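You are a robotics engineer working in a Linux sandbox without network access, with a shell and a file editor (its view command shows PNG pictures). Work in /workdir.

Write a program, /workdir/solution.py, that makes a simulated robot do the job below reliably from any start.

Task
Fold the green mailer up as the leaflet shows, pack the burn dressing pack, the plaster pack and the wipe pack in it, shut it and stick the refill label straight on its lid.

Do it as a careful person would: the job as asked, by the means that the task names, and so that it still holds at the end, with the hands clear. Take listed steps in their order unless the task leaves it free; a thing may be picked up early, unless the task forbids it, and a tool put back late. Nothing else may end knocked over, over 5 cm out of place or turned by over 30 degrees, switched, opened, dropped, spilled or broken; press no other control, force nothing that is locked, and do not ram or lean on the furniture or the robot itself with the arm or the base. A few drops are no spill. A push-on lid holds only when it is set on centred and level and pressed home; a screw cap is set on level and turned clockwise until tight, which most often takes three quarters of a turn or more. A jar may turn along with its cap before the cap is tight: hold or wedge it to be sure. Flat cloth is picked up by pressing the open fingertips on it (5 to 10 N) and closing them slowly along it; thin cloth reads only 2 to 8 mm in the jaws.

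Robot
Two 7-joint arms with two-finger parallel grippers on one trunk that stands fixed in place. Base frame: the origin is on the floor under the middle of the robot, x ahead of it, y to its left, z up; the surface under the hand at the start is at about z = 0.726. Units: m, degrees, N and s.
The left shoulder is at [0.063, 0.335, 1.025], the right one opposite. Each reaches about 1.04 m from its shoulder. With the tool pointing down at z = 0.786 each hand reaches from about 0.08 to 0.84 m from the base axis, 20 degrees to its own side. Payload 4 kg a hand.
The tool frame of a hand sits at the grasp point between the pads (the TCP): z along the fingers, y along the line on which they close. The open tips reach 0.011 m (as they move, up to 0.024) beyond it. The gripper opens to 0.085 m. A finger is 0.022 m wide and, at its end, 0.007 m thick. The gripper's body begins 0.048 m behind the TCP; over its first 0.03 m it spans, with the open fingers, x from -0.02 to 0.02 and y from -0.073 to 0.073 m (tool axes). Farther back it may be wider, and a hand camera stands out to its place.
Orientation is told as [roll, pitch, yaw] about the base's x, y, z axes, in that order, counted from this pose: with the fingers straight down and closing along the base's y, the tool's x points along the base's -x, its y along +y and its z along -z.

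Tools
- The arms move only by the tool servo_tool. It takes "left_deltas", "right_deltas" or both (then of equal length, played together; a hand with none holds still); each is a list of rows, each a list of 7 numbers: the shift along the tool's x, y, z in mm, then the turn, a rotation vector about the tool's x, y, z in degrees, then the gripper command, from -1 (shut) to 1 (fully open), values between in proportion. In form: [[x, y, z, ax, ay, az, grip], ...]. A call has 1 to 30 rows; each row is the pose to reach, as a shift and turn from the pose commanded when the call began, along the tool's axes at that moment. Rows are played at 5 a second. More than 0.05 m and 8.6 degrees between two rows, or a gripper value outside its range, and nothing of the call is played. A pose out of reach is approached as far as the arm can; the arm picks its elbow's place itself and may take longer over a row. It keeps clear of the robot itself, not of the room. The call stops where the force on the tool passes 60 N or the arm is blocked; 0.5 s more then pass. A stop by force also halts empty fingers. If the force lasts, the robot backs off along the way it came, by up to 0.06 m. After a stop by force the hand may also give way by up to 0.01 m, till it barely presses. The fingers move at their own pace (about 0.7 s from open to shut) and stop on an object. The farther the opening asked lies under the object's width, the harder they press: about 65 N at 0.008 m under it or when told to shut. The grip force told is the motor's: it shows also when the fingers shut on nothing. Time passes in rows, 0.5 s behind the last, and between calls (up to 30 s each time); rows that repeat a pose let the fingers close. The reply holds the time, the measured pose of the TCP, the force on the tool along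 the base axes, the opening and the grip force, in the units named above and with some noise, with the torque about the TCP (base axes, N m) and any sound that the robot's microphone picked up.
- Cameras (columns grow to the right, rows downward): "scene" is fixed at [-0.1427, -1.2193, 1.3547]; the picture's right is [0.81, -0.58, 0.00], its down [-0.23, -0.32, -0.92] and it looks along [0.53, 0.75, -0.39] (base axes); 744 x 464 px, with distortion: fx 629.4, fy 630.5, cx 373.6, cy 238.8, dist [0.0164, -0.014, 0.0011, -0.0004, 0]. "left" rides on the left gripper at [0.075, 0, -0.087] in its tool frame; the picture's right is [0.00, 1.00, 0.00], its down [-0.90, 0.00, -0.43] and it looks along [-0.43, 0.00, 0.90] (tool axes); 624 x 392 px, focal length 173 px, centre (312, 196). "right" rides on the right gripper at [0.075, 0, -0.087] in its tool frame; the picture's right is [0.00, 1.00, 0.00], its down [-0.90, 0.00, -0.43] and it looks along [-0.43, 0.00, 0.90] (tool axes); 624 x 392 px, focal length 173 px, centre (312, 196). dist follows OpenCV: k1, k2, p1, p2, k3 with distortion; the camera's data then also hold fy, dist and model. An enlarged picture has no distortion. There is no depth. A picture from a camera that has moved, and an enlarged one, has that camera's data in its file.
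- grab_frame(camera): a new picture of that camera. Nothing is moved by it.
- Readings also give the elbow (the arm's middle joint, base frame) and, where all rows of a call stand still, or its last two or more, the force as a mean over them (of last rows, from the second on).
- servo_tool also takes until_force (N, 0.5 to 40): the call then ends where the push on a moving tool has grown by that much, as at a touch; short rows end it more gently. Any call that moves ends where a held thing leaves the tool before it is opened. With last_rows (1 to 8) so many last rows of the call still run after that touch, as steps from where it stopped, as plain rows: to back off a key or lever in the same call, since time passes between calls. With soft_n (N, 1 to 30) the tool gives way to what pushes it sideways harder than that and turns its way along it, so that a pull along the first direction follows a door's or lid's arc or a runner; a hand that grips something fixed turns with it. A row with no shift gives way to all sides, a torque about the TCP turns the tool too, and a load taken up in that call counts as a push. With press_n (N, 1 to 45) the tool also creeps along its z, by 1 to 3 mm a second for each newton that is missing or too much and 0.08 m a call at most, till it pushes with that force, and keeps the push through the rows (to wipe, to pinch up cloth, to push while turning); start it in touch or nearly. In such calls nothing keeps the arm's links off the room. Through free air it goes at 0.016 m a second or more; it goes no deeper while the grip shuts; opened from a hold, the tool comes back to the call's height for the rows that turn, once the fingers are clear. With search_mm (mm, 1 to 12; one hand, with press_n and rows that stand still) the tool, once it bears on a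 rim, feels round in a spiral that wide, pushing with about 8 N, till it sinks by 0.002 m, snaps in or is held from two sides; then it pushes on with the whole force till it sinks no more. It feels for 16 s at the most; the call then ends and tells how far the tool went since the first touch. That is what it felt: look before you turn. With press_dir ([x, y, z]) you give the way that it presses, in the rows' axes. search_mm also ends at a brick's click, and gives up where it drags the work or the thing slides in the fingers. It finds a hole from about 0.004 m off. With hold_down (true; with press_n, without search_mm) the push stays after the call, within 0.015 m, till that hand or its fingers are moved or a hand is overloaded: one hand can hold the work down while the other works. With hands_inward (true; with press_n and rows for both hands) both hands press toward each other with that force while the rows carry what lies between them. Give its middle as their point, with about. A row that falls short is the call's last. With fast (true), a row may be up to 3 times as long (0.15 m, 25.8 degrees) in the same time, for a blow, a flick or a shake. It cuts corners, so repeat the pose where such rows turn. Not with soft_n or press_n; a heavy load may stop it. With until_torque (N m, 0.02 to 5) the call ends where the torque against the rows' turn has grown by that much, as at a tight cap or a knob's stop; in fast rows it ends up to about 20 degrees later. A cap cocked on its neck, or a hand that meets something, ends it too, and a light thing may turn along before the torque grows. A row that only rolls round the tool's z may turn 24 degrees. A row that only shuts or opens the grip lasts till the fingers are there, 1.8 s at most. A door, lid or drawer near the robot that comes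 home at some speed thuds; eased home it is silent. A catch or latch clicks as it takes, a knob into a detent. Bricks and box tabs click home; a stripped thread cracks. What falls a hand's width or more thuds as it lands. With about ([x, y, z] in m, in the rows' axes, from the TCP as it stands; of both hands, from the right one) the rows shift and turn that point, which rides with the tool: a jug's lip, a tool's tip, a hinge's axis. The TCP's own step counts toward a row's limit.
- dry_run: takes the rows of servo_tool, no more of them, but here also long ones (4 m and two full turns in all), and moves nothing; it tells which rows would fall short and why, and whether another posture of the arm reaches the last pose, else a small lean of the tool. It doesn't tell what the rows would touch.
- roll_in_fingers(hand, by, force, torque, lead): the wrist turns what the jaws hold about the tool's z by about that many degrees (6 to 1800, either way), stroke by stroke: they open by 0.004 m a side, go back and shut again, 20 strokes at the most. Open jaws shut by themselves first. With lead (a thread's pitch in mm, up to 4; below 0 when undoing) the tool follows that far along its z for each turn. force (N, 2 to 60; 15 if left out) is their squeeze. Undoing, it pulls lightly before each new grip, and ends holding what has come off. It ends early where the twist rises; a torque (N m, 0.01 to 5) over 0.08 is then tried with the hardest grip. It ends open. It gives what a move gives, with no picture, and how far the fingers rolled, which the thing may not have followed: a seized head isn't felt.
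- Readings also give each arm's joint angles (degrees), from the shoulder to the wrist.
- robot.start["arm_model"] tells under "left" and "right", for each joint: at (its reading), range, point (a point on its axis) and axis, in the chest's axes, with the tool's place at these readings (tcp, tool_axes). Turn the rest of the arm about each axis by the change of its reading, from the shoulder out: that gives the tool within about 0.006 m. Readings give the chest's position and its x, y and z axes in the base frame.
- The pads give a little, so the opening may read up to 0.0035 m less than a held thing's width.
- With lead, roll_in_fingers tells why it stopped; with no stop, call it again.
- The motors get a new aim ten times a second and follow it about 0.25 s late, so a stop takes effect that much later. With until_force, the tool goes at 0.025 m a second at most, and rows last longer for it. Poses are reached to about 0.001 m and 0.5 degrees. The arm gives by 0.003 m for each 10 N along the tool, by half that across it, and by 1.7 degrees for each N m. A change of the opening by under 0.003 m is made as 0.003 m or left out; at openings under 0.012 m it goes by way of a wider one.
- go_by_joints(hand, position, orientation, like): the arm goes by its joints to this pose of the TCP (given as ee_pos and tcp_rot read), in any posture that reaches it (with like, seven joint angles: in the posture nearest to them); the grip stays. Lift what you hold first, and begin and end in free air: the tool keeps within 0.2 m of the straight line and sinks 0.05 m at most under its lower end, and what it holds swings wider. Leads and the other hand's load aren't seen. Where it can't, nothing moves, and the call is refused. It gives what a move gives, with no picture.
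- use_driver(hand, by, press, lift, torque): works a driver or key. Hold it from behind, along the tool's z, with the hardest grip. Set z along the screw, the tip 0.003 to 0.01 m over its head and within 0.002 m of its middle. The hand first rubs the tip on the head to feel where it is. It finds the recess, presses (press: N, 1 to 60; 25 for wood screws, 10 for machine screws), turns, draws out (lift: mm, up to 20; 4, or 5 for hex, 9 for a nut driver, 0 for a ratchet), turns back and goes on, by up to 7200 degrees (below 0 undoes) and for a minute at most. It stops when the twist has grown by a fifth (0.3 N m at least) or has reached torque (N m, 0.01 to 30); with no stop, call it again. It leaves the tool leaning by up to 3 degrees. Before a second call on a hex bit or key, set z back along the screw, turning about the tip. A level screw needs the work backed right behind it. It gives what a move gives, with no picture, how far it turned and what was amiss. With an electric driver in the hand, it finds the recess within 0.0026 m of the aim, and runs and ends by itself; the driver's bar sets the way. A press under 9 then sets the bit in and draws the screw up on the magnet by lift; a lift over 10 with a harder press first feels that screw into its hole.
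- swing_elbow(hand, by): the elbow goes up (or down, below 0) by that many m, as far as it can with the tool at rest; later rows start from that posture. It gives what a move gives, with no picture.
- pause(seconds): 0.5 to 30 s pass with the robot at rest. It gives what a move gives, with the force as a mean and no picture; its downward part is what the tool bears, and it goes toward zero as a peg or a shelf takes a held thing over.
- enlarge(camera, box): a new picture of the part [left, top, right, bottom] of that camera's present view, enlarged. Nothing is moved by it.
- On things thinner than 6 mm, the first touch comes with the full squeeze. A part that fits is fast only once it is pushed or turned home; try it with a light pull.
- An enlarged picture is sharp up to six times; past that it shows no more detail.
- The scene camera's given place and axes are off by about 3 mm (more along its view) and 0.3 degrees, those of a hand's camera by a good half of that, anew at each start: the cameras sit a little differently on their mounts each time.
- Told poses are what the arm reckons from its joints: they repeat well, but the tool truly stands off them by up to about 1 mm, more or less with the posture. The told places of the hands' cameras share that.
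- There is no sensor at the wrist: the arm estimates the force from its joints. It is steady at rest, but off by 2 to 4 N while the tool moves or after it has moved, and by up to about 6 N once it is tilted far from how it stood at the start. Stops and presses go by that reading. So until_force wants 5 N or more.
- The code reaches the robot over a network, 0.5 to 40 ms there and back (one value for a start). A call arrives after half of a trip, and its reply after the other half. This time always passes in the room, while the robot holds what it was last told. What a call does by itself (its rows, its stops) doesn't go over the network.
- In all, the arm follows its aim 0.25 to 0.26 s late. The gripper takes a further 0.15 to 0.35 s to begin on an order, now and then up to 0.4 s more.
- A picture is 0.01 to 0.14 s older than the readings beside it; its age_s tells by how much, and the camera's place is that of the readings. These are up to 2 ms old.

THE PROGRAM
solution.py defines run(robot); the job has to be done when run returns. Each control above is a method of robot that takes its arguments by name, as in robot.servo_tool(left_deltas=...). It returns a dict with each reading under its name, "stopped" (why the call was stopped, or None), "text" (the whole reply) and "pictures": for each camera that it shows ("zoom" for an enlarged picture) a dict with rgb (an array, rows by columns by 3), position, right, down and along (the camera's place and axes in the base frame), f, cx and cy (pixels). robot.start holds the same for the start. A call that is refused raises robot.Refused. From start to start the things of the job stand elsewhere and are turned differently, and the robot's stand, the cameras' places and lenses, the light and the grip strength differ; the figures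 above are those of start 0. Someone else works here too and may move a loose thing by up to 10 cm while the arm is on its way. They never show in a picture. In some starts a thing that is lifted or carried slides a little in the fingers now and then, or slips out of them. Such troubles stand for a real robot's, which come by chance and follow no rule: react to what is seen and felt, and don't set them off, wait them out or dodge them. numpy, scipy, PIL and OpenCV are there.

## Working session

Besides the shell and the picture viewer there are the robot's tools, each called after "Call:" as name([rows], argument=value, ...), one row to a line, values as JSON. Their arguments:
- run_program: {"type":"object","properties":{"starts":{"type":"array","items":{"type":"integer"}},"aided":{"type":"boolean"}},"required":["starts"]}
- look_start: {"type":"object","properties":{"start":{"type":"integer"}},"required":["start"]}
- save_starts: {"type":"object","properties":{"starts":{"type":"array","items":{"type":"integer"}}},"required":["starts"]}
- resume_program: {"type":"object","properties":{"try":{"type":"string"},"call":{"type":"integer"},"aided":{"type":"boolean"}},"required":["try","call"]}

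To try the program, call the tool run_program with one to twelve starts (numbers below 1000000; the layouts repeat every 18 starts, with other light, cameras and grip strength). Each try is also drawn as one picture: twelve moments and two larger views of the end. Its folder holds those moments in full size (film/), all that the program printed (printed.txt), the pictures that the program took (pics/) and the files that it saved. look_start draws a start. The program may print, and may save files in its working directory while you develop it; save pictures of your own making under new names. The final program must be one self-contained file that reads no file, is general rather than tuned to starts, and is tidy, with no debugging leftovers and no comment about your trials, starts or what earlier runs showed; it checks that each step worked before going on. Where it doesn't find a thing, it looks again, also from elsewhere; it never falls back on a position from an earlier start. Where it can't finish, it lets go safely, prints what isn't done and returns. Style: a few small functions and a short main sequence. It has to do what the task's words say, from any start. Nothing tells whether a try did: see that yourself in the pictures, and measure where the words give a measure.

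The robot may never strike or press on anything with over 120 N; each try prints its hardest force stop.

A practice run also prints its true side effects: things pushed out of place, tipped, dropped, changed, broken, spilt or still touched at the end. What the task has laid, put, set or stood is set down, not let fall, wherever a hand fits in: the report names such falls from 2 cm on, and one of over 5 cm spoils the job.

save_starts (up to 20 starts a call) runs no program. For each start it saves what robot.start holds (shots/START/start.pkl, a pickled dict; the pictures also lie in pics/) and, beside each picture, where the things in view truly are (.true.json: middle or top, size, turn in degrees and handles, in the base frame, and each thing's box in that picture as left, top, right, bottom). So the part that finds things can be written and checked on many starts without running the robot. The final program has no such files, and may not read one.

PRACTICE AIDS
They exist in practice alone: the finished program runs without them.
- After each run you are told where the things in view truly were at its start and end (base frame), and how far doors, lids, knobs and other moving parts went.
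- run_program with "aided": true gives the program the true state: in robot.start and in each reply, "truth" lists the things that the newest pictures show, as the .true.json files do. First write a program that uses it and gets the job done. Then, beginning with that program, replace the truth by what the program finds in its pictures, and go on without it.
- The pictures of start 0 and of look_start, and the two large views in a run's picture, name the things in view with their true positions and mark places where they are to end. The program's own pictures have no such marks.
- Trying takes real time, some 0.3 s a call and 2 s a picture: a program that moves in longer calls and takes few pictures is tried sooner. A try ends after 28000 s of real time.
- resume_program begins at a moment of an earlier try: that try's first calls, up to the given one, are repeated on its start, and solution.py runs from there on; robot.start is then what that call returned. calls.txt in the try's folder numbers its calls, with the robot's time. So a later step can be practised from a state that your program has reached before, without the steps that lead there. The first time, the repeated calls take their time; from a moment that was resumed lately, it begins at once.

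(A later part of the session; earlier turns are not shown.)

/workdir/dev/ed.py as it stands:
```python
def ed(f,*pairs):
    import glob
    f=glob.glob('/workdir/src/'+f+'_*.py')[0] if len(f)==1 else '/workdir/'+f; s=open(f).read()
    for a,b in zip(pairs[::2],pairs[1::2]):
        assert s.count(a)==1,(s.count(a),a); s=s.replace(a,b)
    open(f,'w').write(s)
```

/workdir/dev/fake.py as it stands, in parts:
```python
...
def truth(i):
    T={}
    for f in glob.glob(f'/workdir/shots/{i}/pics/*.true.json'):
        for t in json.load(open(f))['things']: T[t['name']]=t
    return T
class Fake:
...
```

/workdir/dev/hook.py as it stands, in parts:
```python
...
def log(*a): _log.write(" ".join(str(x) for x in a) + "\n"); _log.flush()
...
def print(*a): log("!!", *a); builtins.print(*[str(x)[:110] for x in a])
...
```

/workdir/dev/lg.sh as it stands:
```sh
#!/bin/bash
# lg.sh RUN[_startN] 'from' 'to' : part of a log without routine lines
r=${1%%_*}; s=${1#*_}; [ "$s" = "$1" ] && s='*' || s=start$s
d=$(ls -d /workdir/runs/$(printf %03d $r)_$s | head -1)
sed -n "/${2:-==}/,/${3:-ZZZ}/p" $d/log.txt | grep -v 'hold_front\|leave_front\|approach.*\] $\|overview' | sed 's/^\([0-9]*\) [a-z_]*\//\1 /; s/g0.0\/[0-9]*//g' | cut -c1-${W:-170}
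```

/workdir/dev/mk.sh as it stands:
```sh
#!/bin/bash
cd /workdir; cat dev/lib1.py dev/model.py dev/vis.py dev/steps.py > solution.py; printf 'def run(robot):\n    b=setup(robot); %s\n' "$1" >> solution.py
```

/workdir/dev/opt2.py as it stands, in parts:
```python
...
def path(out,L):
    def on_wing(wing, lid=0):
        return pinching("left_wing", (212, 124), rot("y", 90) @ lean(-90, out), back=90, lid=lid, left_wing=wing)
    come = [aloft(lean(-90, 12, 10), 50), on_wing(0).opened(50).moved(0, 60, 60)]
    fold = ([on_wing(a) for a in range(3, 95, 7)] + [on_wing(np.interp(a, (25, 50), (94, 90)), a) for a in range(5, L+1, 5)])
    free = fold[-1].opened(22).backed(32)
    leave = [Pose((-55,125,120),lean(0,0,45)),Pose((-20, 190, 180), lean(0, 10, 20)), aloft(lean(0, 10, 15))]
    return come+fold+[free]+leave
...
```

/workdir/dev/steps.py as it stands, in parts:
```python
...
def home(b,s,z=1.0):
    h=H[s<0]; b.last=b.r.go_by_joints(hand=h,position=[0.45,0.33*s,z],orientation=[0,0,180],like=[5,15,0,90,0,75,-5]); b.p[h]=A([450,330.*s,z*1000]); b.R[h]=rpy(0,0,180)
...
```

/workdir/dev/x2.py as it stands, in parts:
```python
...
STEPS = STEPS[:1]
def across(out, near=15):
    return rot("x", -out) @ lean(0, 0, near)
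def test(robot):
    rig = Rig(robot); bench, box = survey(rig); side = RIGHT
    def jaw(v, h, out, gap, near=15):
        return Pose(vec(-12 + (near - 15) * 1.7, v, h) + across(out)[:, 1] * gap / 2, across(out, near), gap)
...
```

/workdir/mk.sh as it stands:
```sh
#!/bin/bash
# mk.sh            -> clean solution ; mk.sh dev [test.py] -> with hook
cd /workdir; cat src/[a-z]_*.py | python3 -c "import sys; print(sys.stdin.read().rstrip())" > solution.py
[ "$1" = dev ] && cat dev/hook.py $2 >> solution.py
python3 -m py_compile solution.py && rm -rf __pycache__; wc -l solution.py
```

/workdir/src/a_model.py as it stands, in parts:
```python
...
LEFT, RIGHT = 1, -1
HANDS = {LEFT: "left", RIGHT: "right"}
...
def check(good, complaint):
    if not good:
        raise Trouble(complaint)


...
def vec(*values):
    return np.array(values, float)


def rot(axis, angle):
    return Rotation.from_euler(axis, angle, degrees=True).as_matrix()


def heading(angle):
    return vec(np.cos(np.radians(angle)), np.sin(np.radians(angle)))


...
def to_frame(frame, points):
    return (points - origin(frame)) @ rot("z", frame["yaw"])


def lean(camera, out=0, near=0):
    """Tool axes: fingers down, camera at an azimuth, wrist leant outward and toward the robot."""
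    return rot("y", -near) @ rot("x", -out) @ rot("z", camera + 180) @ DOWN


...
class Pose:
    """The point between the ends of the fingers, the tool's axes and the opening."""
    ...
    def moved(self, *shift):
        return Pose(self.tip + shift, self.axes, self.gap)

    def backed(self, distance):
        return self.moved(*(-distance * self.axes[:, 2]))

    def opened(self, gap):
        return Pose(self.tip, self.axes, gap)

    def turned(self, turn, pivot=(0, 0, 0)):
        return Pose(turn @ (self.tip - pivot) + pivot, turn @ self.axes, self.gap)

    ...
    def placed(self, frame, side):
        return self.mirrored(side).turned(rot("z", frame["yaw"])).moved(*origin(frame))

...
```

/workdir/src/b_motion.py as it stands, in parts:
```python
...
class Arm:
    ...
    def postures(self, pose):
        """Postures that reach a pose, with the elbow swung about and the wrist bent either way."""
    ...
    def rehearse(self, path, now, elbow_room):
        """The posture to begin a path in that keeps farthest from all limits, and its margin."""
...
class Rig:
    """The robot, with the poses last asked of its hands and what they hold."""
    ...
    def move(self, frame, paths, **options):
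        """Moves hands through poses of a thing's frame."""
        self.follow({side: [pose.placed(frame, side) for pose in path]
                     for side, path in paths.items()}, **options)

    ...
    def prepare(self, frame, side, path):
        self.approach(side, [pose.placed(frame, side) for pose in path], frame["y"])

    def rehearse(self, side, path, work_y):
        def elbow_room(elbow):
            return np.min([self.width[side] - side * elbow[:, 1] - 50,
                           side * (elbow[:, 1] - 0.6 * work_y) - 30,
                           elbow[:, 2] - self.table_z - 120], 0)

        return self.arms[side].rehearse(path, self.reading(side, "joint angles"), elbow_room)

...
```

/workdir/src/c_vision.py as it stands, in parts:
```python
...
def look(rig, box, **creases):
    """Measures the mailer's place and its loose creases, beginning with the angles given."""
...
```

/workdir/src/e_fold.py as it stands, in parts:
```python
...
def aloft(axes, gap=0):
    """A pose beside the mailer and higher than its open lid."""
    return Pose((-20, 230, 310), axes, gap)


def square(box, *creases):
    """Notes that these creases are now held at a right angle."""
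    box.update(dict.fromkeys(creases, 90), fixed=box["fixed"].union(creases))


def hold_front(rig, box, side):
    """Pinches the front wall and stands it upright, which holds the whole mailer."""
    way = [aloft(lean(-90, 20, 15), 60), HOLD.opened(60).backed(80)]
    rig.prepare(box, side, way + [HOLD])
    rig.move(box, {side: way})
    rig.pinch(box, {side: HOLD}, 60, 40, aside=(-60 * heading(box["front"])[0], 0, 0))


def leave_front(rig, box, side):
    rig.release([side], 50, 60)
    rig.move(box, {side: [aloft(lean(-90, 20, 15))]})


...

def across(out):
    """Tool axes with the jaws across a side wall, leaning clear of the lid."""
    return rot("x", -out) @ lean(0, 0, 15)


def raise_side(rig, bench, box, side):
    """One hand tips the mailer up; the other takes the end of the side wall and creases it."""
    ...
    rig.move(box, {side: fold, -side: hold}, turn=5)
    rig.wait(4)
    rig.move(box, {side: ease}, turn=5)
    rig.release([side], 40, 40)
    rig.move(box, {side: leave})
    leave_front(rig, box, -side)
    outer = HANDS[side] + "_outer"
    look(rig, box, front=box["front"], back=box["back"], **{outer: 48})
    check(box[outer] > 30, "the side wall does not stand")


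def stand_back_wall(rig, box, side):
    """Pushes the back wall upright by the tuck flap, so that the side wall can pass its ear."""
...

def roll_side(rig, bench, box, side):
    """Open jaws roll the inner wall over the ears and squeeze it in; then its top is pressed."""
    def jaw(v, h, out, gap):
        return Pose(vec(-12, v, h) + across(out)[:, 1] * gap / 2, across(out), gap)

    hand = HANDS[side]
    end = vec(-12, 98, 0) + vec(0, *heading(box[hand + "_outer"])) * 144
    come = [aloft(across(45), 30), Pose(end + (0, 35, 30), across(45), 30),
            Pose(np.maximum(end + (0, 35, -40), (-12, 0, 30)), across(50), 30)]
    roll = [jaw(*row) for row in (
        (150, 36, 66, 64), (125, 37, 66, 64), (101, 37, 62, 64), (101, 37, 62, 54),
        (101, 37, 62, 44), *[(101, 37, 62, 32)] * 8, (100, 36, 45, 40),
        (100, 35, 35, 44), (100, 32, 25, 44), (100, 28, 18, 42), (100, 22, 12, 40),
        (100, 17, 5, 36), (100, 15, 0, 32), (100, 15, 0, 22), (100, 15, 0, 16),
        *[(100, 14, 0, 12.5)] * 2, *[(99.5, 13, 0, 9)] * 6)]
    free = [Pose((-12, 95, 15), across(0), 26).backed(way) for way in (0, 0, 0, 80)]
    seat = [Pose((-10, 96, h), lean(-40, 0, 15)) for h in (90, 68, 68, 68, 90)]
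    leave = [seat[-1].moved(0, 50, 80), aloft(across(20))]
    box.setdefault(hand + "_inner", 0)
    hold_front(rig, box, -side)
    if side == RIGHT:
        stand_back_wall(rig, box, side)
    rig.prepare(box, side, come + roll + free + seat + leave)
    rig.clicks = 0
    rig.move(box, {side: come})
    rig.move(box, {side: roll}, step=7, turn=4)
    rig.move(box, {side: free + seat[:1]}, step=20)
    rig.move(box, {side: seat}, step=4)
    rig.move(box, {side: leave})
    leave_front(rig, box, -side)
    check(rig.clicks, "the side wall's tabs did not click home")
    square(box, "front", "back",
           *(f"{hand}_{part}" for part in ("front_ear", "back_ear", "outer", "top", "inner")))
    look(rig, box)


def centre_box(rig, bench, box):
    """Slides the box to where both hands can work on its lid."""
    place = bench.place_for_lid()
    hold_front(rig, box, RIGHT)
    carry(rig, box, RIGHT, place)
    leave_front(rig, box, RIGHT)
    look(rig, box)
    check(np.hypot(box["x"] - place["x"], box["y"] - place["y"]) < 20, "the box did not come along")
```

```bash
cd /workdir
python3 - <<'E'
import sys,re; sys.path.insert(0,'dev')
from ed import ed
s=open('src/e_fold.py').read()
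a=s.index('def roll_side'); b=s.index('def centre_box')
s=s[:a]+'''def roll_side(rig, bench, box, side):
    """Open jaws roll the inner wall over the ears and squeeze it in; the palm presses it home."""
    def jaw(v, h, out, gap, near=15):
        middle = vec(1.7 * near - 37.5, v, h) + across(out)[:, 1] * gap / 2
        return Pose(middle, across(out, near), gap)

    hand = HANDS[side]
    end = vec(-12, 98, 0) + vec(0, *heading(box[hand + "_outer"])) * 144
    come = [aloft(across(45), 30), Pose(end + (0, 35, 30), across(45), 30),
            Pose(np.maximum(end + (0, 35, -40), (-12, 0, 30)), across(50), 30)]
    roll = [jaw(*row) for row in (
        (150, 36, 66, 64), (125, 37, 66, 64), (101, 37, 62, 64), (101, 37, 62, 54),
        (101, 37, 62, 44), *[(101, 37, 62, 32)] * 8, (100, 36, 45, 40), (100, 35, 35, 44),
        (100, 32, 25, 44, 22), (100, 28, 18, 42, 28), (100, 24, 12, 40, 33), (100, 21, 5, 36, 33),
        (100, 21, 0, 28, 33), (100, 21, 0, 18, 33), *[(99.5, 21, 0, 8.5, 33)] * 9)]
    seat = [jaw(99.5, h, 0, 8.5, 33) for h in (2, 2, 2, 2, 18)]
    leave = [seat[-1].opened(26).moved(0, 0, h) for h in (0, 0, 0, 0, 80)] + [aloft(across(20))]
    box.setdefault(hand + "_inner", 0)
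    hold_front(rig, box, -side)
    if side == RIGHT:
        stand_back_wall(rig, box, side)
    rig.prepare(box, side, come + roll + seat + leave)
    rig.move(box, {side: come})
    rig.move(box, {side: roll}, step=7, turn=4)
    rig.move(box, {side: seat}, step=3)
    rig.move(box, {side: leave}, step=20)
    leave_front(rig, box, -side)
    check(rig.clicks, "the side wall's tabs did not click home")
    square(box, "front", "back", hand + "_outer", hand + "_top", hand + "_inner")
    look(rig, box)


'''+s[b:]
open('src/e_fold.py','w').write(s)
ed('e','''def across(out):''','''def across(out, near=15):''','''@ lean(0, 0, 15)


def raise''','''@ lean(0, 0, near)


def raise''','''    check(box[outer] > 30, "the side wall does not stand")
''','''    check(box[outer] > 30, "the side wall does not stand")
    rig.clicks = 0
''')
E
./mk.sh; cat dev/marg.py | head -40; python3 dev/marg.py roll_side -1 600,0,0 560,-100,0 540,150,0; python3 dev/marg.py roll_side 1 600,0,0 560,-114,0 520,-200,0;  dev/lg.sh 50_3 'set the box'
```

```text
1166 solution.py
"""best rehearsal margins of one step over box places: marg.py step arg x,y,yaw ..."""
import sys; sys.argv_=sys.argv; sys.path.insert(0,'/workdir/dev')
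import fake as F
from fake import np,itertools,vec,wrap
REC=[]; TK=55*("shut_lid" in sys.argv)
_re=F.Arm.rehearse
def rehearse(self,path,now,room):
    out=_re(self,path,now,room); q=out[0][None]; worst=(99,); rows=F.fill_in({0:[path[0],*path]},20,6)[0]
    for i,row in enumerate(rows):
        q,el,miss=self.follow(q,row); sp=np.minimum(q-self.limits[:,0],self.limits[:,1]-q)[0]
        c={f'q{k+1}':sp[k] for k in range(7)}; c.update(sing=abs(q[0,5]),elbow=room(el)[0]/4,str=q[0,3]-12,miss=99 if miss[0]<30 else -99)
        k=min(c,key=c.get); worst=min(worst,(round(c[k]),k,i))
    REC.append(f"{'LR'[self.side<0]}{worst[0]}:{worst[1]}@{worst[2]}/{len(rows)}"); return out
F.Arm.rehearse=rehearse
class B:
    def __init__(s,box): s.box=box
    def place_for_side(s,side): return {k:s.box[k] for k in('x','y','yaw')}
    place_for_lid=lambda s:s.place_for_side(0)
def trial(step,args,x,y,yaw,width=600,**cr):
    r=F.Fake(12); rig=F.Rig(r); rig.width[1]=width; box=dict(x=x,y=y,z=726,yaw=yaw,front=78,back=85,lid=28,tuck=TK,right_outer=48,left_outer=48,fixed=set()); REC.clear()
    for s in (1,-1): rig.approach(s,[F.Pose((520,220*s,1076),F.lean(0,0,15))])
    REC.clear(); getattr(F,step)(rig,B(box),box,*args); return ' '.join(REC)
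if __name__=='__main__':
    step=sys.argv[1]; args=[int(a) for a in sys.argv[2:] if ',' not in a]
    for p in sys.argv[2:]:
        if ',' in p: print(p,trial(step,args,*map(float,p.split(','))),flush=True)
600,0,0 L27:elbow@0/18 R26:elbow@0/37 R3:sing@39/84
560,-100,0 L22:sing@17/18 R24:elbow@0/37 R1:sing@39/84
540,150,0 L24:elbow@12/18 R39:elbow@0/37 R18:elbow@20/84
600,0,0 R32:sing@17/18 L0:sing@67/84
560,-114,0 R28:elbow@2/18 L0:q5@83/84
520,-200,0 R23:elbow@10/18 L6:elbow@47/84
== set the box straight after call 223
229 carry:810 t542 R[-61,-46,42]F[1,-1,-1]g2.9/59 box[629,-42,0,0] 
  LOOK err [4.7, 0.1, 0.7, -0.1]  1s
== pack the burn dressing pack after call 236
241 put_in:995 t562 R[-130,-423,83]F[0,0,-2]g74.9/0 box[630,-43,0,0] 
243 put_in:1000 t563 R[-129,-423,38]F[-1,1,-1]g74.9/0 box[630,-43,0,0] 
244 put_in:1001 t565 R[-130,-423,13]F[-1,2,0]g74.9/0 box[630,-43,0,0] 
245 jaws:326 t566 R[-128,-423,9]F[-1,2,0]g58.8/0 box[630,-43,0,0] 
246 jaws:326 t568 R[-127,-424,9]F[-1,0,2]g52.1/2 box[630,-43,0,0]  dressing[502,-466,743,-5,0]
247 jaws:326 t569 R[-128,-423,8]F[-1,1,-2]g58.1/0 box[630,-43,0,0] 
248 jaws:326 t571 R[-128,-423,8]F[-2,1,2]g51.6/4 box[630,-43,0,0] 
249 put_in:1003 t572 R[-130,-423,97]F[0,0,-3]g51.6/4 box[630,-43,0,0]  dressing[500,-465,832,-5,0]
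250 put_in:1004 t577 R[5,0,89]F[0,0,-1]g51.6/4 box[630,-43,0,0]  dressing[634,-43,823,0,0]
251 put_in:1005 t580 R[5,0,18]F[-2,-1,0]g51.6/4 box[630,-43,0,0]  dressing[634,-42,752,0,0]
252 put_in:1006 t582 R[5,0,10]F[0,-1,-1]g51.6/4 box[630,-43,0,0]  dressing[634,-42,745,0,0]
253 jaws:326 t583 R[4,0,13]F[0,-1,-1]g65.5/0 box[630,-43,0,0]  dressing[634,-42,742,0,0]
254 put_in:1009 t585 R[-25,0,140]F[-1,0,-1]g65.5/0 box[630,-43,0,0] 
256 put_in:1013 t587 R[-41,-230,210]F[-1,0,-2]g65.5/0 box[630,-43,0,0] 
== pack the plaster pack after call 256
261 put_in:995 t595 R[-136,-505,83]F[-1,1,-1]g74.9/0 box[630,-43,0,0] 
263 put_in:1000 t597 R[-136,-505,38]F[1,-1,-1]g74.9/0 box[630,-43,0,0] 
264 put_in:1001 t598 R[-137,-505,13]F[-1,0,0]g74.9/0 box[630,-43,0,0] 
265 jaws:326 t600 R[-135,-505,8]F[-1,-1,1]g56.9/0 box[630,-43,0,0] 
266 jaws:326 t601 R[-134,-505,8]F[0,0,1]g49.9/2 box[630,-43,0,0] 
267 jaws:326 t603 R[-135,-505,9]F[0,1,0]g55.9/0 box[630,-43,0,0] 
268 jaws:326 t604 R[-134,-505,8]F[-1,1,2]g49.7/3 box[630,-43,0,0] 
269 put_in:1003 t606 R[-136,-506,97]F[0,0,-1]g49.7/3 box[630,-43,0,0]  plaster[492,-548,832,-7,0]
270 put_in:1004 t611 R[6,0,88]F[-1,0,-1]g49.7/4 box[630,-43,0,0]  plaster[634,-43,823,0,1]
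271 put_in:1005 t614 R[5,1,33]F[0,1,-2]g49.7/4 box[630,-43,0,0]  plaster[633,-42,768,0,0]
272 put_in:1006 t615 R[5,1,26]F[-1,0,-1]g49.7/4 box[630,-43,0,0]  plaster[634,-42,760,0,0]
273 jaws:326 t616 R[4,1,29]F[-1,0,-1]g63.1/0 box[630,-43,0,0]  plaster[633,-42,758,0,0]
274 put_in:1009 t618 R[-26,0,139]F[-2,0,-1]g63.1/0 box[630,-43,0,0] 
276 put_in:1013 t621 R[-40,-230,209]F[0,1,-2]g63.1/0 box[630,-43,0,0] 
== pack the wipe pack after call 276
281 put_in:995 t629 R[-122,-340,83]F[0,-1,-2]g74.4/0 box[630,-43,0,0] 
283 put_in:1000 t630 R[-122,-338,37]F[0,0,0]g74.4/0 box[630,-43,0,0] 
284 put_in:1001 t632 R[-122,-339,13]F[-1,1,-1]g74.4/0 box[630,-43,0,0] 
285 jaws:326 t634 R[-120,-339,9]F[0,1,-1]g60.5/0 box[630,-43,0,0] 
286 jaws:326 t635 R[-120,-338,9]F[1,2,1]g54.0/1 box[630,-43,0,0]  wipe[509,-381,743,-3,0]
287 jaws:326 t636 R[-121,-338,9]F[0,0,-2]g59.5/0 box[630,-43,0,0] 
288 jaws:326 t638 R[-120,-338,9]F[-1,-1,1]g53.5/4 box[630,-43,0,0] 
289 put_in:1003 t640 R[-121,-338,97]F[1,1,-1]g53.5/4 box[630,-43,0,0]  wipe[508,-381,832,-3,0]
290 put_in:1004 t644 R[5,1,88]F[-2,0,-2]g53.5/4 box[630,-43,0,0]  wipe[635,-42,823,0,0]
291 put_in:1005 t646 R[6,1,49]F[-1,1,-2]g53.5/4 box[630,-43,0,0]  wipe[635,-42,784,0,0]
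292 put_in:1006 t646 R[5,0,41]F[-2,2,0]g53.5/4 box[630,-43,0,0]  wipe[635,-43,776,0,0]
293 jaws:326 t648 R[4,0,44]F[-2,2,0]g67.2/0 box[630,-43,0,0]  wipe[635,-43,774,0,0]
294 put_in:1009 t650 R[-26,0,139]F[-1,2,-1]g67.2/0 box[630,-43,0,0] 
296 put_in:1013 t652 R[-41,-230,209]F[-2,1,-1]g67.2/0 box[630,-43,0,0] 
== fold the lid's wings after call 296
299 fold_wings:1032 t666 L[67,164,222]F[0,0,2]g49.9/0 R[66,-164,222]F[0,-2,-1]g50.4/0 box[630,-43,0,0] 
300 pinch:360 t667 L[66,131,186]F[-2,-1,0]g49.9/0 R[66,-131,186]F[1,0,-1]g50.4/0 box[630,-43,0,0] 
301 pinch:361 t669 L[66,124,152]F[-2,-1,0]g49.9/0 R[66,-124,152]F[0,-1,-1]g50.4/0 box[630,-43,0,0] 
302 pinch:362 t671 L[63,124,152]F[-3,0,0]g2.9/58 R[63,-124,152]F[-1,0,-1]g2.9/58 box[633,-43,0,0] llw=0 lid=0 dressing[638,-42,742,0,0] plaster[637,-42,758,0,0] wipe[638,
303 fold_wings:1034 t677 L[-27,86,95]F[-2,4,0]g2.9/59 R[-26,-88,96]F[0,0,2]g2.9/59 box[636,-42,0,0] llw=90 rlw=90 dressing[642,-42,743,0,0] plaster[641,-42,759,0,0] wipe[
304 fold_wings:1035 t685 box[636,-43,0,0] rlw=89 plaster[641,-42,759,-1,0] wipe[642,-43,775,-1,0]
305 release:372 t687 L[-26,87,95]F[-2,2,-1]g22.1/0 R[-26,-87,95]F[-1,1,-2]g22.1/0 box[636,-43,0,0] llw=86 rlw=86 dressing[642,-42,742,0,0] plaster[641,-42,758,-1,0] wipe[
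306 release:373 t688 L[-54,87,110]F[-3,1,-2]g22.1/0 R[-55,-87,110]F[0,2,0]g22.1/0 box[636,-43,0,0] 
307 fold_wings:1037 t692 L[-21,180,300]F[-2,1,-1] R[-22,-179,301]F[1,0,-1] box[636,-43,0,0] lid=28
  LOOK err [-1.2, -2.6, 0.7, 0.0] lid=29/28 1s
== fold the tuck flap after call 311
314 press_down:740 t705 L[-26,100,72]F[-2,1,-1] box[636,-43,0,0] B=91
315 press_down:741 t707 L[-26,99,71]F[-8,4,22] box[636,-43,0,0] llw=88
316 fold_tuck:1065 t708 R[-14,-156,205]F[3,-1,-1]g46.1/0 box[636,-43,0,0] 
317 pinch:360 t709 R[-15,-102,206]F[3,-1,-2]g46.1/0 box[636,-43,0,0] 
318 pinch:361 t712 R[-15,-67,205]F[5,-2,-1]g46.1/0 box[636,-43,0,0]  dressing[642,-43,742,0,0]
319 pinch:362 t714 R[-14,-66,204]F[5,0,-2]g2.9/58 box[636,-43,0,0]  dressing[643,-43,742,0,0] wipe[642,-43,774,-1,0]
320 fold_tuck:1067 t719 R[-32,-66,153]F[0,-2,-1]g3.1/58 box[639,-43,1,0] lid=32 rlw=87 tuck=92 dressing[645,-43,742,1,0] plaster[643,-42,758,0,0] wipe[644,-43,774,0,0]
321 fold_tuck:1068 t730 box[639,-43,1,0] lid=33 plaster[644,-42,758,1,0]
322 fold_tuck:1069 t733 R[-33,-65,177]F[5,0,-1]g2.9/58 box[638,-44,0,0] lid=30 rlw=86 tuck=56 dressing[644,-44,743,0,0] plaster[642,-43,759,0,0] wipe[643,-44,775,0,0]
323 release:372 t735 R[-34,-66,178]F[3,-1,-2]g28.1/0 box[638,-44,0,0] llw=87 tuck=54 dressing[644,-44,742,0,0] plaster[643,-43,758,0,0] wipe[643,-44,774,0,0]
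324 release:373 t736 R[-35,-111,177]F[5,-1,0]g28.1/0 box[638,-44,0,0] 
325 fold_tuck:1071 t741 L[-22,226,297]F[-1,1,0] R[-23,-232,311]F[1,0,-1] box[638,-44,0,0] llw=86
  LOOK err [0.3, -1.6, 0.7, -0.1] tuck=51/54 1s
== shut the lid after call 329
332 press_down:740 t749 L[-24,101,72]F[-2,0,2] box[638,-44,0,0] B=90
333 press_down:741 t751 L[-24,100,70]F[-7,2,22] box[638,-44,0,0] llw=88
334 shut_lid:1094 t753 R[-27,-12,213]F[0,-1,-1]g48.5/0 box[638,-44,0,0] 
335 shut_lid:1095 t760 R[-21,-12,106]F[-2,0,4]g49.2/4 box[638,-44,0,0] llw=89 lid=54 rlw=88 tuck=116 wipe[643,-44,774,-1,0]
336 shut_lid:1095 t761 R[-30,-12,93]F[1,1,2]g49.2/5 box[638,-44,0,0] lid=64 rlw=89 tuck=110
337 shut_lid:1096 t765 R[-46,-12,60]F[-1,-1,2]g70.3/1 box[638,-44,0,0] F=89 llw=88 lwt=81 lid=88 tuck=92
338 shut_lid:1097 t770 L[-19,228,299]F[-2,0,0] R[-46,-12,101]F[-1,-1,-2]g70.1/0 box[638,-44,0,0] 
339 shut_lid:1098 t774 R[-45,-2,94]F[0,1,-2] box[638,-44,0,0] lid=91 tuck=88
340 shut_lid:1099 t777 R[-20,-231,311]F[0,1,-2] box[638,-44,0,0] 
  LOOK err [-0.8, -2.5, 0.7, -0.9] lid=90/91 tuck=91/88 1s
```

```bash
cd /workdir && python3 - <<'E'
import sys,re; sys.path.insert(0,'dev')
from ed import ed
ed('e','''(100, 32, 25, 44, 22), (100, 28, 18, 42, 28), (100, 24, 12, 40, 33), (100, 21, 5, 36, 33),''','''(100, 32, 25, 44), (100, 28, 18, 42), (100, 24, 10, 40), (100, 21, 0, 36),''',
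'''for h in (0, 0, 0, 0, 80)] + [aloft(across(20))]''','''for h in (0, 0, 0, 0, 80)] + [aloft(across(0))]''')
E
./mk.sh; python3 dev/marg.py roll_side -1 600,0,0 560,-100,0 540,150,0; python3 dev/marg.py roll_side 1 600,0,0 560,-114,0 520,-200,0; cat dev/tr.py; python3 dev/tr.py 1 roll_side 560,-114,0 1
```

```text
1166 solution.py
600,0,0 L27:elbow@0/18 R26:elbow@0/37 R0:sing@68/85
560,-100,0 L22:sing@17/18 R24:elbow@0/37 R2:sing@72/85
540,150,0 L24:elbow@12/18 R39:elbow@0/37 R18:elbow@20/85
600,0,0 R32:sing@17/18 L0:sing@68/85
560,-114,0 R28:elbow@2/18 L8:elbow@48/85
520,-200,0 R23:elbow@10/18 L9:elbow@59/85
"""tr.py side step x,y,yaw[,width] args : margins of all distinct candidates"""
import sys; sys.path.insert(0,'/workdir/dev')
import marg as M
from marg import F,np
def rehearse(self,path,now,room):
    out=M._re(self,path,now,room); rows=F.fill_in({0:[path[0],*path]},20,6)[0]
    if len(rows)>25 and self.side==int(sys.argv[1]):
        seen=[]; print('--',len(rows))
        for q in self.postures(path[0]):
            if q[1]<5 or any(abs(q-s).max()<20 for s in seen): continue
            seen.append(q); q=q[None]; W={}
            for i,row in enumerate(rows):
                q,el,miss=self.follow(q,row); sp=np.minimum(q-self.limits[:,0],self.limits[:,1]-q)[0]
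                c={f'q{k+1}':sp[k] for k in range(7)}; c.update(sing=abs(q[0,5]),elbow=room(el)[0]/4,str=q[0,3]-12,miss=99 if miss[0]<30 else -99)
                for k in c: W[k]=min(W.get(k,(99,)),(round(c[k]),i))
            if min(W.values())[0]>-15: print(seen[-1].round().astype(int).tolist(),{k:v for k,v in W.items() if v[0]<12})
    return out
F.Arm.rehearse=rehearse
M.trial(sys.argv[2],[int(a) for a in sys.argv[4:]],*map(float,sys.argv[3].split(',')))
-- 85
[-52, 50, -94, 104, 30, 40, -47] {'sing': (0, 17), 'elbow': (-14, 13)}
[-51, 40, -82, 104, 7, 36, -27] {'sing': (0, 17), 'elbow': (-13, 15)}
[-48, 32, -71, 104, -13, 37, -9] {'sing': (0, 17), 'elbow': (-12, 15)}
[-20, 19, -25, 104, -48, 49, 21] {'sing': (2, 37), 'elbow': (-4, 17)}
[18, 19, 25, 104, -63, 63, 32] {'sing': (10, 59), 'elbow': (6, 48)}
[32, 22, 45, 104, -69, 70, 36] {'elbow': (3, 48)}
[44, 30, 67, 104, -77, 83, 40] {'elbow': (-3, 48)}
[50, 46, 90, 104, -88, 104, 43] {'q6': (9, 18), 'elbow': (-11, 48)}
[47, 61, 106, 104, -99, 125, 41] {'q6': (-9, 0), 'elbow': (-13, 48)}
[-52, 50, -94, 104, -150, -40, 133] {'q5': (6, 84), 'sing': (1, 16), 'elbow': (-14, 13)}
[-51, 40, -82, 104, -173, -36, 153] {'q5': (-7, 39), 'q7': (6, 18), 'sing': (0, 17), 'elbow': (-12, 14)}
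[-30, 21, -39, 104, 138, -46, -164] {'q7': (11, 0), 'sing': (0, 17), 'elbow': (-12, 16)}
[-14, 18, -17, 104, 129, -51, -157] {'sing': (3, 37)}
[23, 20, 32, 104, 115, -65, -147] {'q7': (-13, 45), 'sing': (11, 59), 'elbow': (5, 48)}
[38, 25, 55, 104, 108, -75, -143] {'q7': (-7, 45), 'elbow': (0, 48)}
[48, 36, 77, 104, 99, -90, -139] {'q7': (-1, 45), 'elbow': (-7, 48)}
[49, 52, 96, 104, 88, -112, -137] {'q6': (4, 18), 'q7': (3, 45), 'elbow': (-13, 48)}
```

```bash
cd /workdir && python3 - <<'E'
import sys,re; sys.path.insert(0,'dev')
from ed import ed
ed('e','''(100, 24, 10, 40), (100, 21, 0, 36),''','''(100, 22, 10, 40), (100, 17, 0, 36),''',
'''(100, 21, 0, 28, 33), (100, 21, 0, 18, 33), *[(99.5, 21, 0, 8.5, 33)] * 9)]''','''(100, 15, 0, 28, 23), (100, 15, 0, 18, 23), *[(99.5, 15, 0, 8.5, 23)] * 9)]''',
'''[jaw(99.5, h, 0, 8.5, 33) for h in (2, 2, 2, 2, 18)]''','''[jaw(99.5, h, 0, 8.5, 23) for h in (-5, -5, -5, -5, 12)]''')
E
./mk.sh; python3 dev/marg.py roll_side -1 600,0,0 560,-100,0 540,150,0; python3 dev/marg.py roll_side 1 600,0,0 560,-114,0 520,-200,0;  python3 dev/tr.py 1 roll_side 600,0,0 1;  python3 dev/tr.py -1 roll_side 560,-100,0 -1
```

```text
1166 solution.py
600,0,0 L27:elbow@0/18 R26:elbow@0/37 R13:elbow@45/84
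560,-100,0 L22:sing@17/18 R24:elbow@0/37 R0:sing@48/84
540,150,0 L24:elbow@12/18 R39:elbow@0/37 R18:elbow@20/84
600,0,0 R32:sing@17/18 L12:elbow@45/84
560,-114,0 R28:elbow@2/18 L11:elbow@47/84
520,-200,0 R23:elbow@10/18 L12:elbow@58/84
-- 84
[-33, 26, -25, 93, -42, 61, 25] {'elbow': (-9, 18)}
[-16, 24, 0, 93, -52, 68, 32] {}
[1, 26, 25, 93, -60, 76, 38] {'elbow': (6, 45)}
[14, 30, 46, 93, -68, 85, 43] {'elbow': (-1, 45)}
[25, 39, 69, 93, -78, 99, 47] {'elbow': (-14, 47)}
[-29, 25, -19, 93, 136, -63, -153] {'q7': (-5, 45), 'elbow': (-3, 18)}
[-11, 24, 6, 93, 126, -70, -146] {'q7': (0, 45), 'elbow': (11, 45)}
[5, 27, 31, 93, 118, -79, -141] {'q7': (7, 45), 'elbow': (4, 45)}
[19, 33, 55, 93, 109, -90, -136] {'elbow': (-6, 46)}
-- 37
[-65, 62, -100, 84, 30, 77, 70] {'elbow': (8, 0)}
[-65, 48, -80, 84, 9, 71, 87] {}
[-59, 37, -59, 84, -10, 71, 104] {}
[-49, 31, -38, 84, -23, 75, 115] {}
[-37, 28, -17, 84, -33, 79, 124] {}
[-22, 27, 6, 84, -42, 85, 131] {}
[-8, 29, 28, 84, -50, 91, 137] {}
[4, 35, 51, 84, -59, 100, 144] {'q6': (11, 8)}
[12, 43, 72, 84, -69, 113, 150] {'q6': (2, 4)}
[14, 57, 93, 84, -82, 130, 155] {'q6': (-14, 0)}
[-65, 62, -100, 84, -150, -77, -110] {'elbow': (8, 0)}
[-65, 48, -80, 84, -171, -71, -93] {'q5': (4, 28)}
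[-62, 42, -69, 84, 178, -71, -83] {'q5': (-5, 3)}
[-54, 33, -47, 84, 162, -73, -69] {'q5': (11, 4)}
[-40, 28, -23, 84, 149, -78, -58] {}
[-26, 27, 0, 84, 140, -83, -51] {}
[-11, 28, 23, 84, 132, -89, -44] {}
[2, 33, 47, 84, 122, -98, -37] {}
[11, 42, 69, 84, 112, -111, -31] {'q6': (4, 4)}
[15, 55, 91, 84, 99, -128, -25] {'q6': (-12, 0)}
-- 84
[-72, 63, -101, 93, 29, 65, -27] {'sing': (1, 62), 'elbow': (-7, 12)}
[-73, 50, -85, 93, 8, 60, -8] {'sing': (0, 49), 'elbow': (-4, 14)}
[-68, 38, -65, 93, -14, 61, 11] {'sing': (0, 48), 'elbow': (0, 18)}
[-56, 29, -41, 93, -31, 67, 26] {'sing': (0, 49), 'elbow': (9, 18)}
[-42, 25, -19, 93, -41, 72, 35] {'sing': (0, 49)}
[-25, 25, 6, 93, -50, 79, 42] {'sing': (0, 49)}
[-9, 27, 30, 93, -57, 87, 48] {'sing': (1, 49), 'elbow': (6, 45)}
[5, 33, 54, 93, -66, 98, 54] {'elbow': (-9, 45)}
[-73, 50, -85, 93, -172, -60, 172] {'q5': (-2, 83), 'q7': (-12, 18), 'sing': (0, 48), 'elbow': (-4, 14)}
[-63, 33, -54, 93, 157, -63, -161] {'q5': (5, 81), 'q7': (-5, 45), 'sing': (0, 49), 'elbow': (4, 18)}
[-50, 27, -30, 93, 144, -69, -149] {'q5': (11, 83), 'q7': (8, 76), 'sing': (0, 49)}
[-34, 25, -6, 93, 134, -76, -141] {'sing': (0, 49)}
[-16, 25, 19, 93, 126, -83, -135] {'sing': (0, 62), 'elbow': (10, 45)}
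[-3, 29, 41, 93, 119, -92, -130] {'sing': (9, 62), 'elbow': (1, 45)}
```

```bash
cd /workdir && python3 - <<'E'
import sys,re; sys.path.insert(0,'dev')
from ed import ed
ed('b','''        margin = np.full(len(first), 22.0)
''','''        margins = 30
''','''            margin = np.min([margin, spare.min(1), abs(postures[:, 5]), elbow_room(elbow) / 4,
                             postures[:, 3] - 12, np.where(miss < 30, 99, -99)], 0)
''','''            margins = np.minimum(margins, [
                spare.min(1), 6 + abs(postures[:, 5]), elbow_room(elbow) / 4, postures[:, 3] - 12,
                np.where(miss < 30, 99, -99)])
        margin = -5 * np.log(np.exp(-margins / 5).sum(0))
''')
E
./mk.sh; python3 dev/marg.py roll_side -1 600,0,0 560,-100,0 540,150,0; python3 dev/marg.py roll_side 1 600,0,0 560,-114,0 520,-200,0; cat dev/fake.py; python3 - <<'E'
import json,glob
for i in range(18):
    T={}
    for f in glob.glob(f'/workdir/shots/{i}/pics/*.true.json'):
        d=json.load(open(f)); d=d if isinstance(d,list) else d.get('things',d)
        for t in d: T[t['name']]=t
    l=T.get('refill label'); print(i, l and (l['centre'], l['yaw']+90), [ (k[:4],T[k]['centre'][:2],T[k]['yaw']) for k in T if k.endswith('pack') and 'goal' not in k])
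E
```

```text
1168 solution.py
600,0,0 L29:sing@17/18 R31:elbow@0/37 R11:sing@35/84
560,-100,0 L24:sing@17/18 R30:elbow@33/37 R0:sing@49/84
540,150,0 L33:elbow@15/18 R39:elbow@0/37 R14:sing@13/84
600,0,0 R32:sing@17/18 L12:elbow@45/84
560,-114,0 R32:elbow@4/18 L5:sing@37/84
520,-200,0 R30:elbow@13/18 L12:elbow@58/84
"""offline kinematic fake robot"""
import sys,os,pickle,json,glob
src=open('/workdir/solution.py').read().split('# ======== DEV HOOK')[0]; exec(compile(src,'solution.py','exec'))
import inspect
def truth(i):
    T={}
    for f in glob.glob(f'/workdir/shots/{i}/pics/*.true.json'):
        for t in json.load(open(f))['things']: T[t['name']]=t
    return T
class Fake:
    class Refused(Exception): pass
    def __init__(s,i):
        s.start=pickle.load(open(f'/workdir/shots/{i}/start.pkl','rb')); s.r=dict(s.start,text='',stopped=None); s.arms={HANDS[k]:Arm(s.start,k) for k in HANDS}; s.worst={}; s.step=''
    def set(s,h,p,R,g):
        pose=Pose(p+R[:,2]*overreach(0),R,0); q,el,miss=s.arms[h].follow(vec(s.r[h+'_joint angles']),pose,3); q=q[0]; L=s.arms[h].limits
        sp=np.minimum(q-L[:,0],L[:,1]-q); w=p-R[:,2]*285-(63,335*s.arms[h].side,1025)
        m=sp.min() if miss[0]<3 else -miss[0]; k=(s.step,h[0])
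        if m<s.worst.get(k,(99,))[0]:
            ln=[x.lineno for x in inspect.stack(0) if x.filename=='solution.py' and x.function not in('call','play','follow','move','prepare','approach','pinch','release')][:1]
            s.worst[k]=(round(m),f'q{sp.argmin()+1}',f'w{np.linalg.norm(w):.0f}',f'l{ln}')
        s.r.update({h+'_joint angles':q.clip(*L.T).tolist(),h+'_ee_pos':p/1000,h+'_tcp_rot':Rotation.from_matrix(R@DOWN).as_euler('xyz',degrees=True),h+'_finger_gap':max(g,3)/1000,h+'_grasp_force':5})
    def servo_tool(s,**kw):
        for h in('left','right'):
            p,R=vec(*s.r[h+'_ee_pos'])*1000,rot('xyz',s.r[h+'_tcp_rot'])@DOWN; last=np.zeros(7)
            assert len(kw.get(h+'_deltas',[]))<=30
            for d in kw.get(h+'_deltas',[]):
                d=vec(*d); assert np.linalg.norm((d-last)[:3])<50,'row too long'; last=d
                s.set(h,p+R@d[:3],R@Rotation.from_rotvec(d[3:6],degrees=True).as_matrix(),(d[6]+1)*42.5)
        return dict(s.r,text='click')
    def go_by_joints(s,hand,position,orientation,like):
        s.r[hand+'_joint angles']=like; s.set(hand,vec(*position)*1000,rot('xyz',orientation)@DOWN,s.r[hand+'_finger_gap']*1000); return dict(s.r)
    def pause(s,seconds): return dict(s.r)
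    def grab_frame(s,camera): return dict(s.r)
def look(rig,box,**c):
    box.update(c); f=inspect.stack(0)[1]
    if f.function=='slide_blank' and rig.aim[LEFT].tip[2]>box['z']+150: box.update(f.frame.f_locals['way'][-1])
Rig.feel=lambda s,side,d:s.table_z
def find_pack(rig,bench,box,n): return see_pack(None,box,n,None)
def see_pack(view,box,n,allowed):
    t=T[('burn dressing pack','plaster pack','wipe pack')[n]]; x,y=vec(*t['centre'][:2])*1000; o=azimuth((x-63,y+335))
    return dict(x=x,y=y,z=box['z']+4,yaw=o+wrap(t['yaw']-o,180))
def find_label(rig,bench,box):
    t=T['refill label']; return dict(x=t['centre'][0]*1000,y=t['centre'][1]*1000,z=box['z']+75,yaw=t['yaw']+90)
def find_printed(*a): return True
if __name__=='__main__':
  for i in map(int,sys.argv[1:]):
    r=Fake(i); T=truth(i); rig=Rig(r); bench,box=survey(rig); pl=[]
    for name,step,*a in STEPS:
        r.step=step.__name__+''.join(map(str,a)); step(rig,bench,box,*a); p=(round(box['x']),round(box['y']))
        if p not in pl: pl.append(p)
    print(i,pl,bench.left_end,' '.join(f"{k[0]}/{k[1]}:{','.join(map(str,v))}" for k,v in r.worst.items() if v[0]<4),flush=True)
0 ([0.563, 0.205, 0.8], -12.0) [('burn', [0.599, -0.557], 122.0), ('plas', [0.67, -0.513], 120.0), ('wipe', [0.527, -0.602], 124.0)]
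1 ([0.673, 0.366, 0.803], 21.0) [('burn', [0.617, -0.412], 53.0), ('plas', [0.683, -0.462], 51.0), ('wipe', [0.549, -0.361], 55.0)]
2 ([0.69, 0.258, 0.8], -21.0) [('burn', [0.626, -0.524], -140.0), ('plas', [0.573, -0.46], -142.0), ('wipe', [0.681, -0.589], -138.0)]
3 ([0.587, 0.291, 0.806], 29.0) [('burn', [0.502, -0.464], -5.0), ('plas', [0.494, -0.547], -7.0), ('wipe', [0.509, -0.379], -3.0)]
4 ([0.577, 0.225, 0.801], -25.0) [('burn', [0.578, -0.557], -73.0), ('plas', [0.498, -0.581], -75.0), ('wipe', [0.659, -0.531], -71.0)]
5 ([0.471, 0.314, 0.8], 13.0) [('burn', [0.643, -0.429], 110.0), ('plas', [0.721, -0.401], 108.0), ('wipe', [0.563, -0.458], 112.0)]
6 ([0.54, 0.365, 0.801], -4.0) [('burn', [0.612, -0.397], -113.0), ('plas', [0.536, -0.365], -115.0), ('wipe', [0.691, -0.429], -111.0)]
7 ([0.602, 0.397, 0.797], -19.0) [('burn', [0.772, -0.388], 172.0), ('plas', [0.783, -0.306], 170.0), ('wipe', [0.761, -0.473], 174.0)]
8 ([0.615, 0.386, 0.81], 7.0) [('burn', [0.607, -0.409], -14.0), ('plas', [0.587, -0.489], -16.0), ('wipe', [0.627, -0.326], -12.0)]
9 ([0.522, 0.287, 0.812], 10.0) [('burn', [0.566, -0.413], -85.0), ('plas', [0.483, -0.42], -87.0), ('wipe', [0.65, -0.406], -83.0)]
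10 ([0.614, 0.28, 0.797], -25.0) [('burn', [0.589, -0.516], 109.0), ('plas', [0.668, -0.489], 107.0), ('wipe', [0.509, -0.543], 111.0)]
11 ([0.593, 0.35, 0.797], -21.0) [('burn', [0.5, -0.445], 167.0), ('plas', [0.52, -0.364], 165.0), ('wipe', [0.481, -0.528], 169.0)]
12 ([0.638, 0.397, 0.8], -12.0) [('burn', [0.692, -0.373], 144.0), ('plas', [0.741, -0.306], 142.0), ('wipe', [0.642, -0.442], 146.0)]
13 ([0.463, 0.404, 0.807], 12.0) [('burn', [0.665, -0.332], -10.0), ('plas', [0.651, -0.414], -12.0), ('wipe', [0.68, -0.248], -8.0)]
14 ([0.598, 0.521, 0.8], 20.0) [('burn', [0.695, -0.226], -80.0), ('plas', [0.613, -0.241], -82.0), ('wipe', [0.779, -0.212], -78.0)]
15 ([0.631, 0.395, 0.809], -32.0) [('burn', [0.71, -0.402], -177.0), ('plas', [0.705, -0.319], -179.0), ('wipe', [0.715, -0.487], -174.0)]
16 ([0.631, 0.305, 0.802], -4.0) [('burn', [0.689, -0.461], 179.0), ('plas', [0.69, -0.378], 177.0), ('wipe', [0.687, -0.546], -179.0)]
17 ([0.599, 0.295, 0.805], 3.0) [('burn', [0.699, -0.492], 180.0), ('plas', [0.7, -0.409], 178.0), ('wipe', [0.698, -0.577], -178.0)]
```

```bash
cd /workdir && cat > dev/t4.py <<'E'
import sys; sys.path.insert(0,'/workdir/dev')
import fake as F
from fake import *
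def on_flap(slant, tilt, gap=0):
    pose = Pose((-26 - 11 * abs(heading(slant)[1]), 0, 0), rot("z", -slant) @ lean(-90 if slant>0 else 90, 0, 90), gap)
    return pose.turned(rot("y", tilt), (-15.3,0,0))
for i in range(18):
    r=Fake(i); T=truth(i); rig=Rig(r); rig.width[1]=max(530,T['refill label']['centre'][1]*1000+120)
    t=T['refill label']; L=dict(x=t['centre'][0]*1000,y=t['centre'][1]*1000,z=801,yaw=t['yaw']+90); S=dict(x=636,y=-64,z=796,yaw=0); B=dict(x=636,y=-44,z=726,yaw=0)
    o=[]
    for side,sl in ((-1,15),(-1,30),(-1,45),(-1,60),(-1,75),(1,-60),(1,-45),(1,-30),(1,-15),(1,15),(1,30)):
        g=on_flap(sl,4)
        p=[x.placed(L,side) for x in (g.backed(50).moved(0,0,150),g.moved(-45,0,0),g,on_flap(sl,15).moved(0,0,70))]+[x.placed(S,side) for x in (on_flap(sl,15).moved(15,0,70),on_flap(sl,38),on_flap(sl,38).backed(80))]
        m=rig.rehearse(side,p,0)[1]
        c=min(np.linalg.norm(np.maximum(abs(to_frame(B,p[2].backed(s).tip)[:2])-(63,100),0)) for s in range(90,360,30))
        o.append(f"{'LR'[side<0]}{sl}:{m:.0f}"+('!' if c<60 else ''))
    print(i,[round(L[k]) for k in('x','y','yaw')],' '.join(o))
E
python3 dev/t4.py
```

```text
0 [563, 205, -12] R15:-9 R30:-2 R45:9 R60:17 R75:19 L-60:-99 L-45:-23 L-30:-6 L-15:-13 L15:-18 L30:-3
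1 [673, 366, 21] R15:9 R30:7 R45:14! R60:22! R75:-108! L-60:-99! L-45:-23! L-30:-3 L-15:4 L15:-6 L30:-5
2 [690, 258, -21] R15:-13 R30:3 R45:13 R60:20 R75:22 L-60:-99 L-45:-99 L-30:-7 L-15:-2 L15:6 L30:6
3 [587, 291, 29] R15:9 R30:5 R45:14 R60:22! R75:20! L-60:-99! L-45:-21 L-30:-5 L-15:3 L15:-7 L30:-22
4 [577, 225, -25] R15:-15 R30:-7 R45:1 R60:13 R75:20 L-60:-99 L-45:-23 L-30:-15 L-15:-31 L15:-2 L30:1
5 [471, 314, 13] R15:-3 R30:6 R45:14 R60:21 R75:22 L-60:-99 L-45:-24 L-30:-4 L-15:-6 L15:-193 L30:-254
6 [540, 365, -4] R15:-15 R30:-3 R45:9 R60:14 R75:22 L-60:-99 L-45:-23 L-30:-13 L-15:-194 L15:-23 L30:-17
7 [602, 397, -19] R15:-99 R30:-22 R45:-6 R60:1 R75:15 L-60:-99 L-45:-23 L-30:-23 L-15:-18 L15:-13 L30:-14
8 [615, 386, 7] R15:-2 R30:6 R45:14 R60:22 R75:22! L-60:-99 L-45:-25 L-30:-5 L-15:-8 L15:-15 L30:-11
9 [522, 287, 10] R15:-1 R30:6 R45:14 R60:21 R75:22 L-60:-99 L-45:-23 L-30:-5 L-15:-3 L15:-191 L30:-32
10 [614, 280, -25] R15:-26 R30:-8 R45:5 R60:11 R75:22 L-60:-99 L-45:-23 L-30:-17 L-15:-16 L15:-3 L30:-2
11 [593, 350, -21] R15:-99 R30:-17 R45:-1 R60:4 R75:19 L-60:-99 L-45:-23 L-30:-23 L-15:-19 L15:-10 L30:-11
12 [638, 397, -12] R15:-99 R30:-11 R45:3 R60:9 R75:21 L-60:-99 L-45:-23 L-30:-12 L-15:-14 L15:-9 L30:-10
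13 [463, 404, 12] R15:-11 R30:1 R45:12 R60:18 R75:22 L-60:-99 L-45:-23 L-30:-6 L-15:-25 L15:-192 L30:-44
14 [598, 521, 20] R15:-14 R30:1 R45:11 R60:10 R75:-109 L-60:-99 L-45:-21 L-30:-4 L-15:-7 L15:-10 L30:-6
15 [631, 395, -32] R15:-99 R30:-99 R45:-23 R60:-6 R75:4 L-60:-99 L-45:-23 L-30:-13 L-15:-10 L15:-12 L30:-15
16 [631, 305, -4] R15:-1 R30:6 R45:14 R60:22 R75:22 L-60:-99 L-45:-23 L-30:-6 L-15:-9 L15:-7 L30:-3
17 [599, 295, 3] R15:5 R30:6 R45:14 R60:22 R75:22 L-60:-99 L-45:-23 L-30:-5 L-15:-5 L15:-18 L30:-8
```

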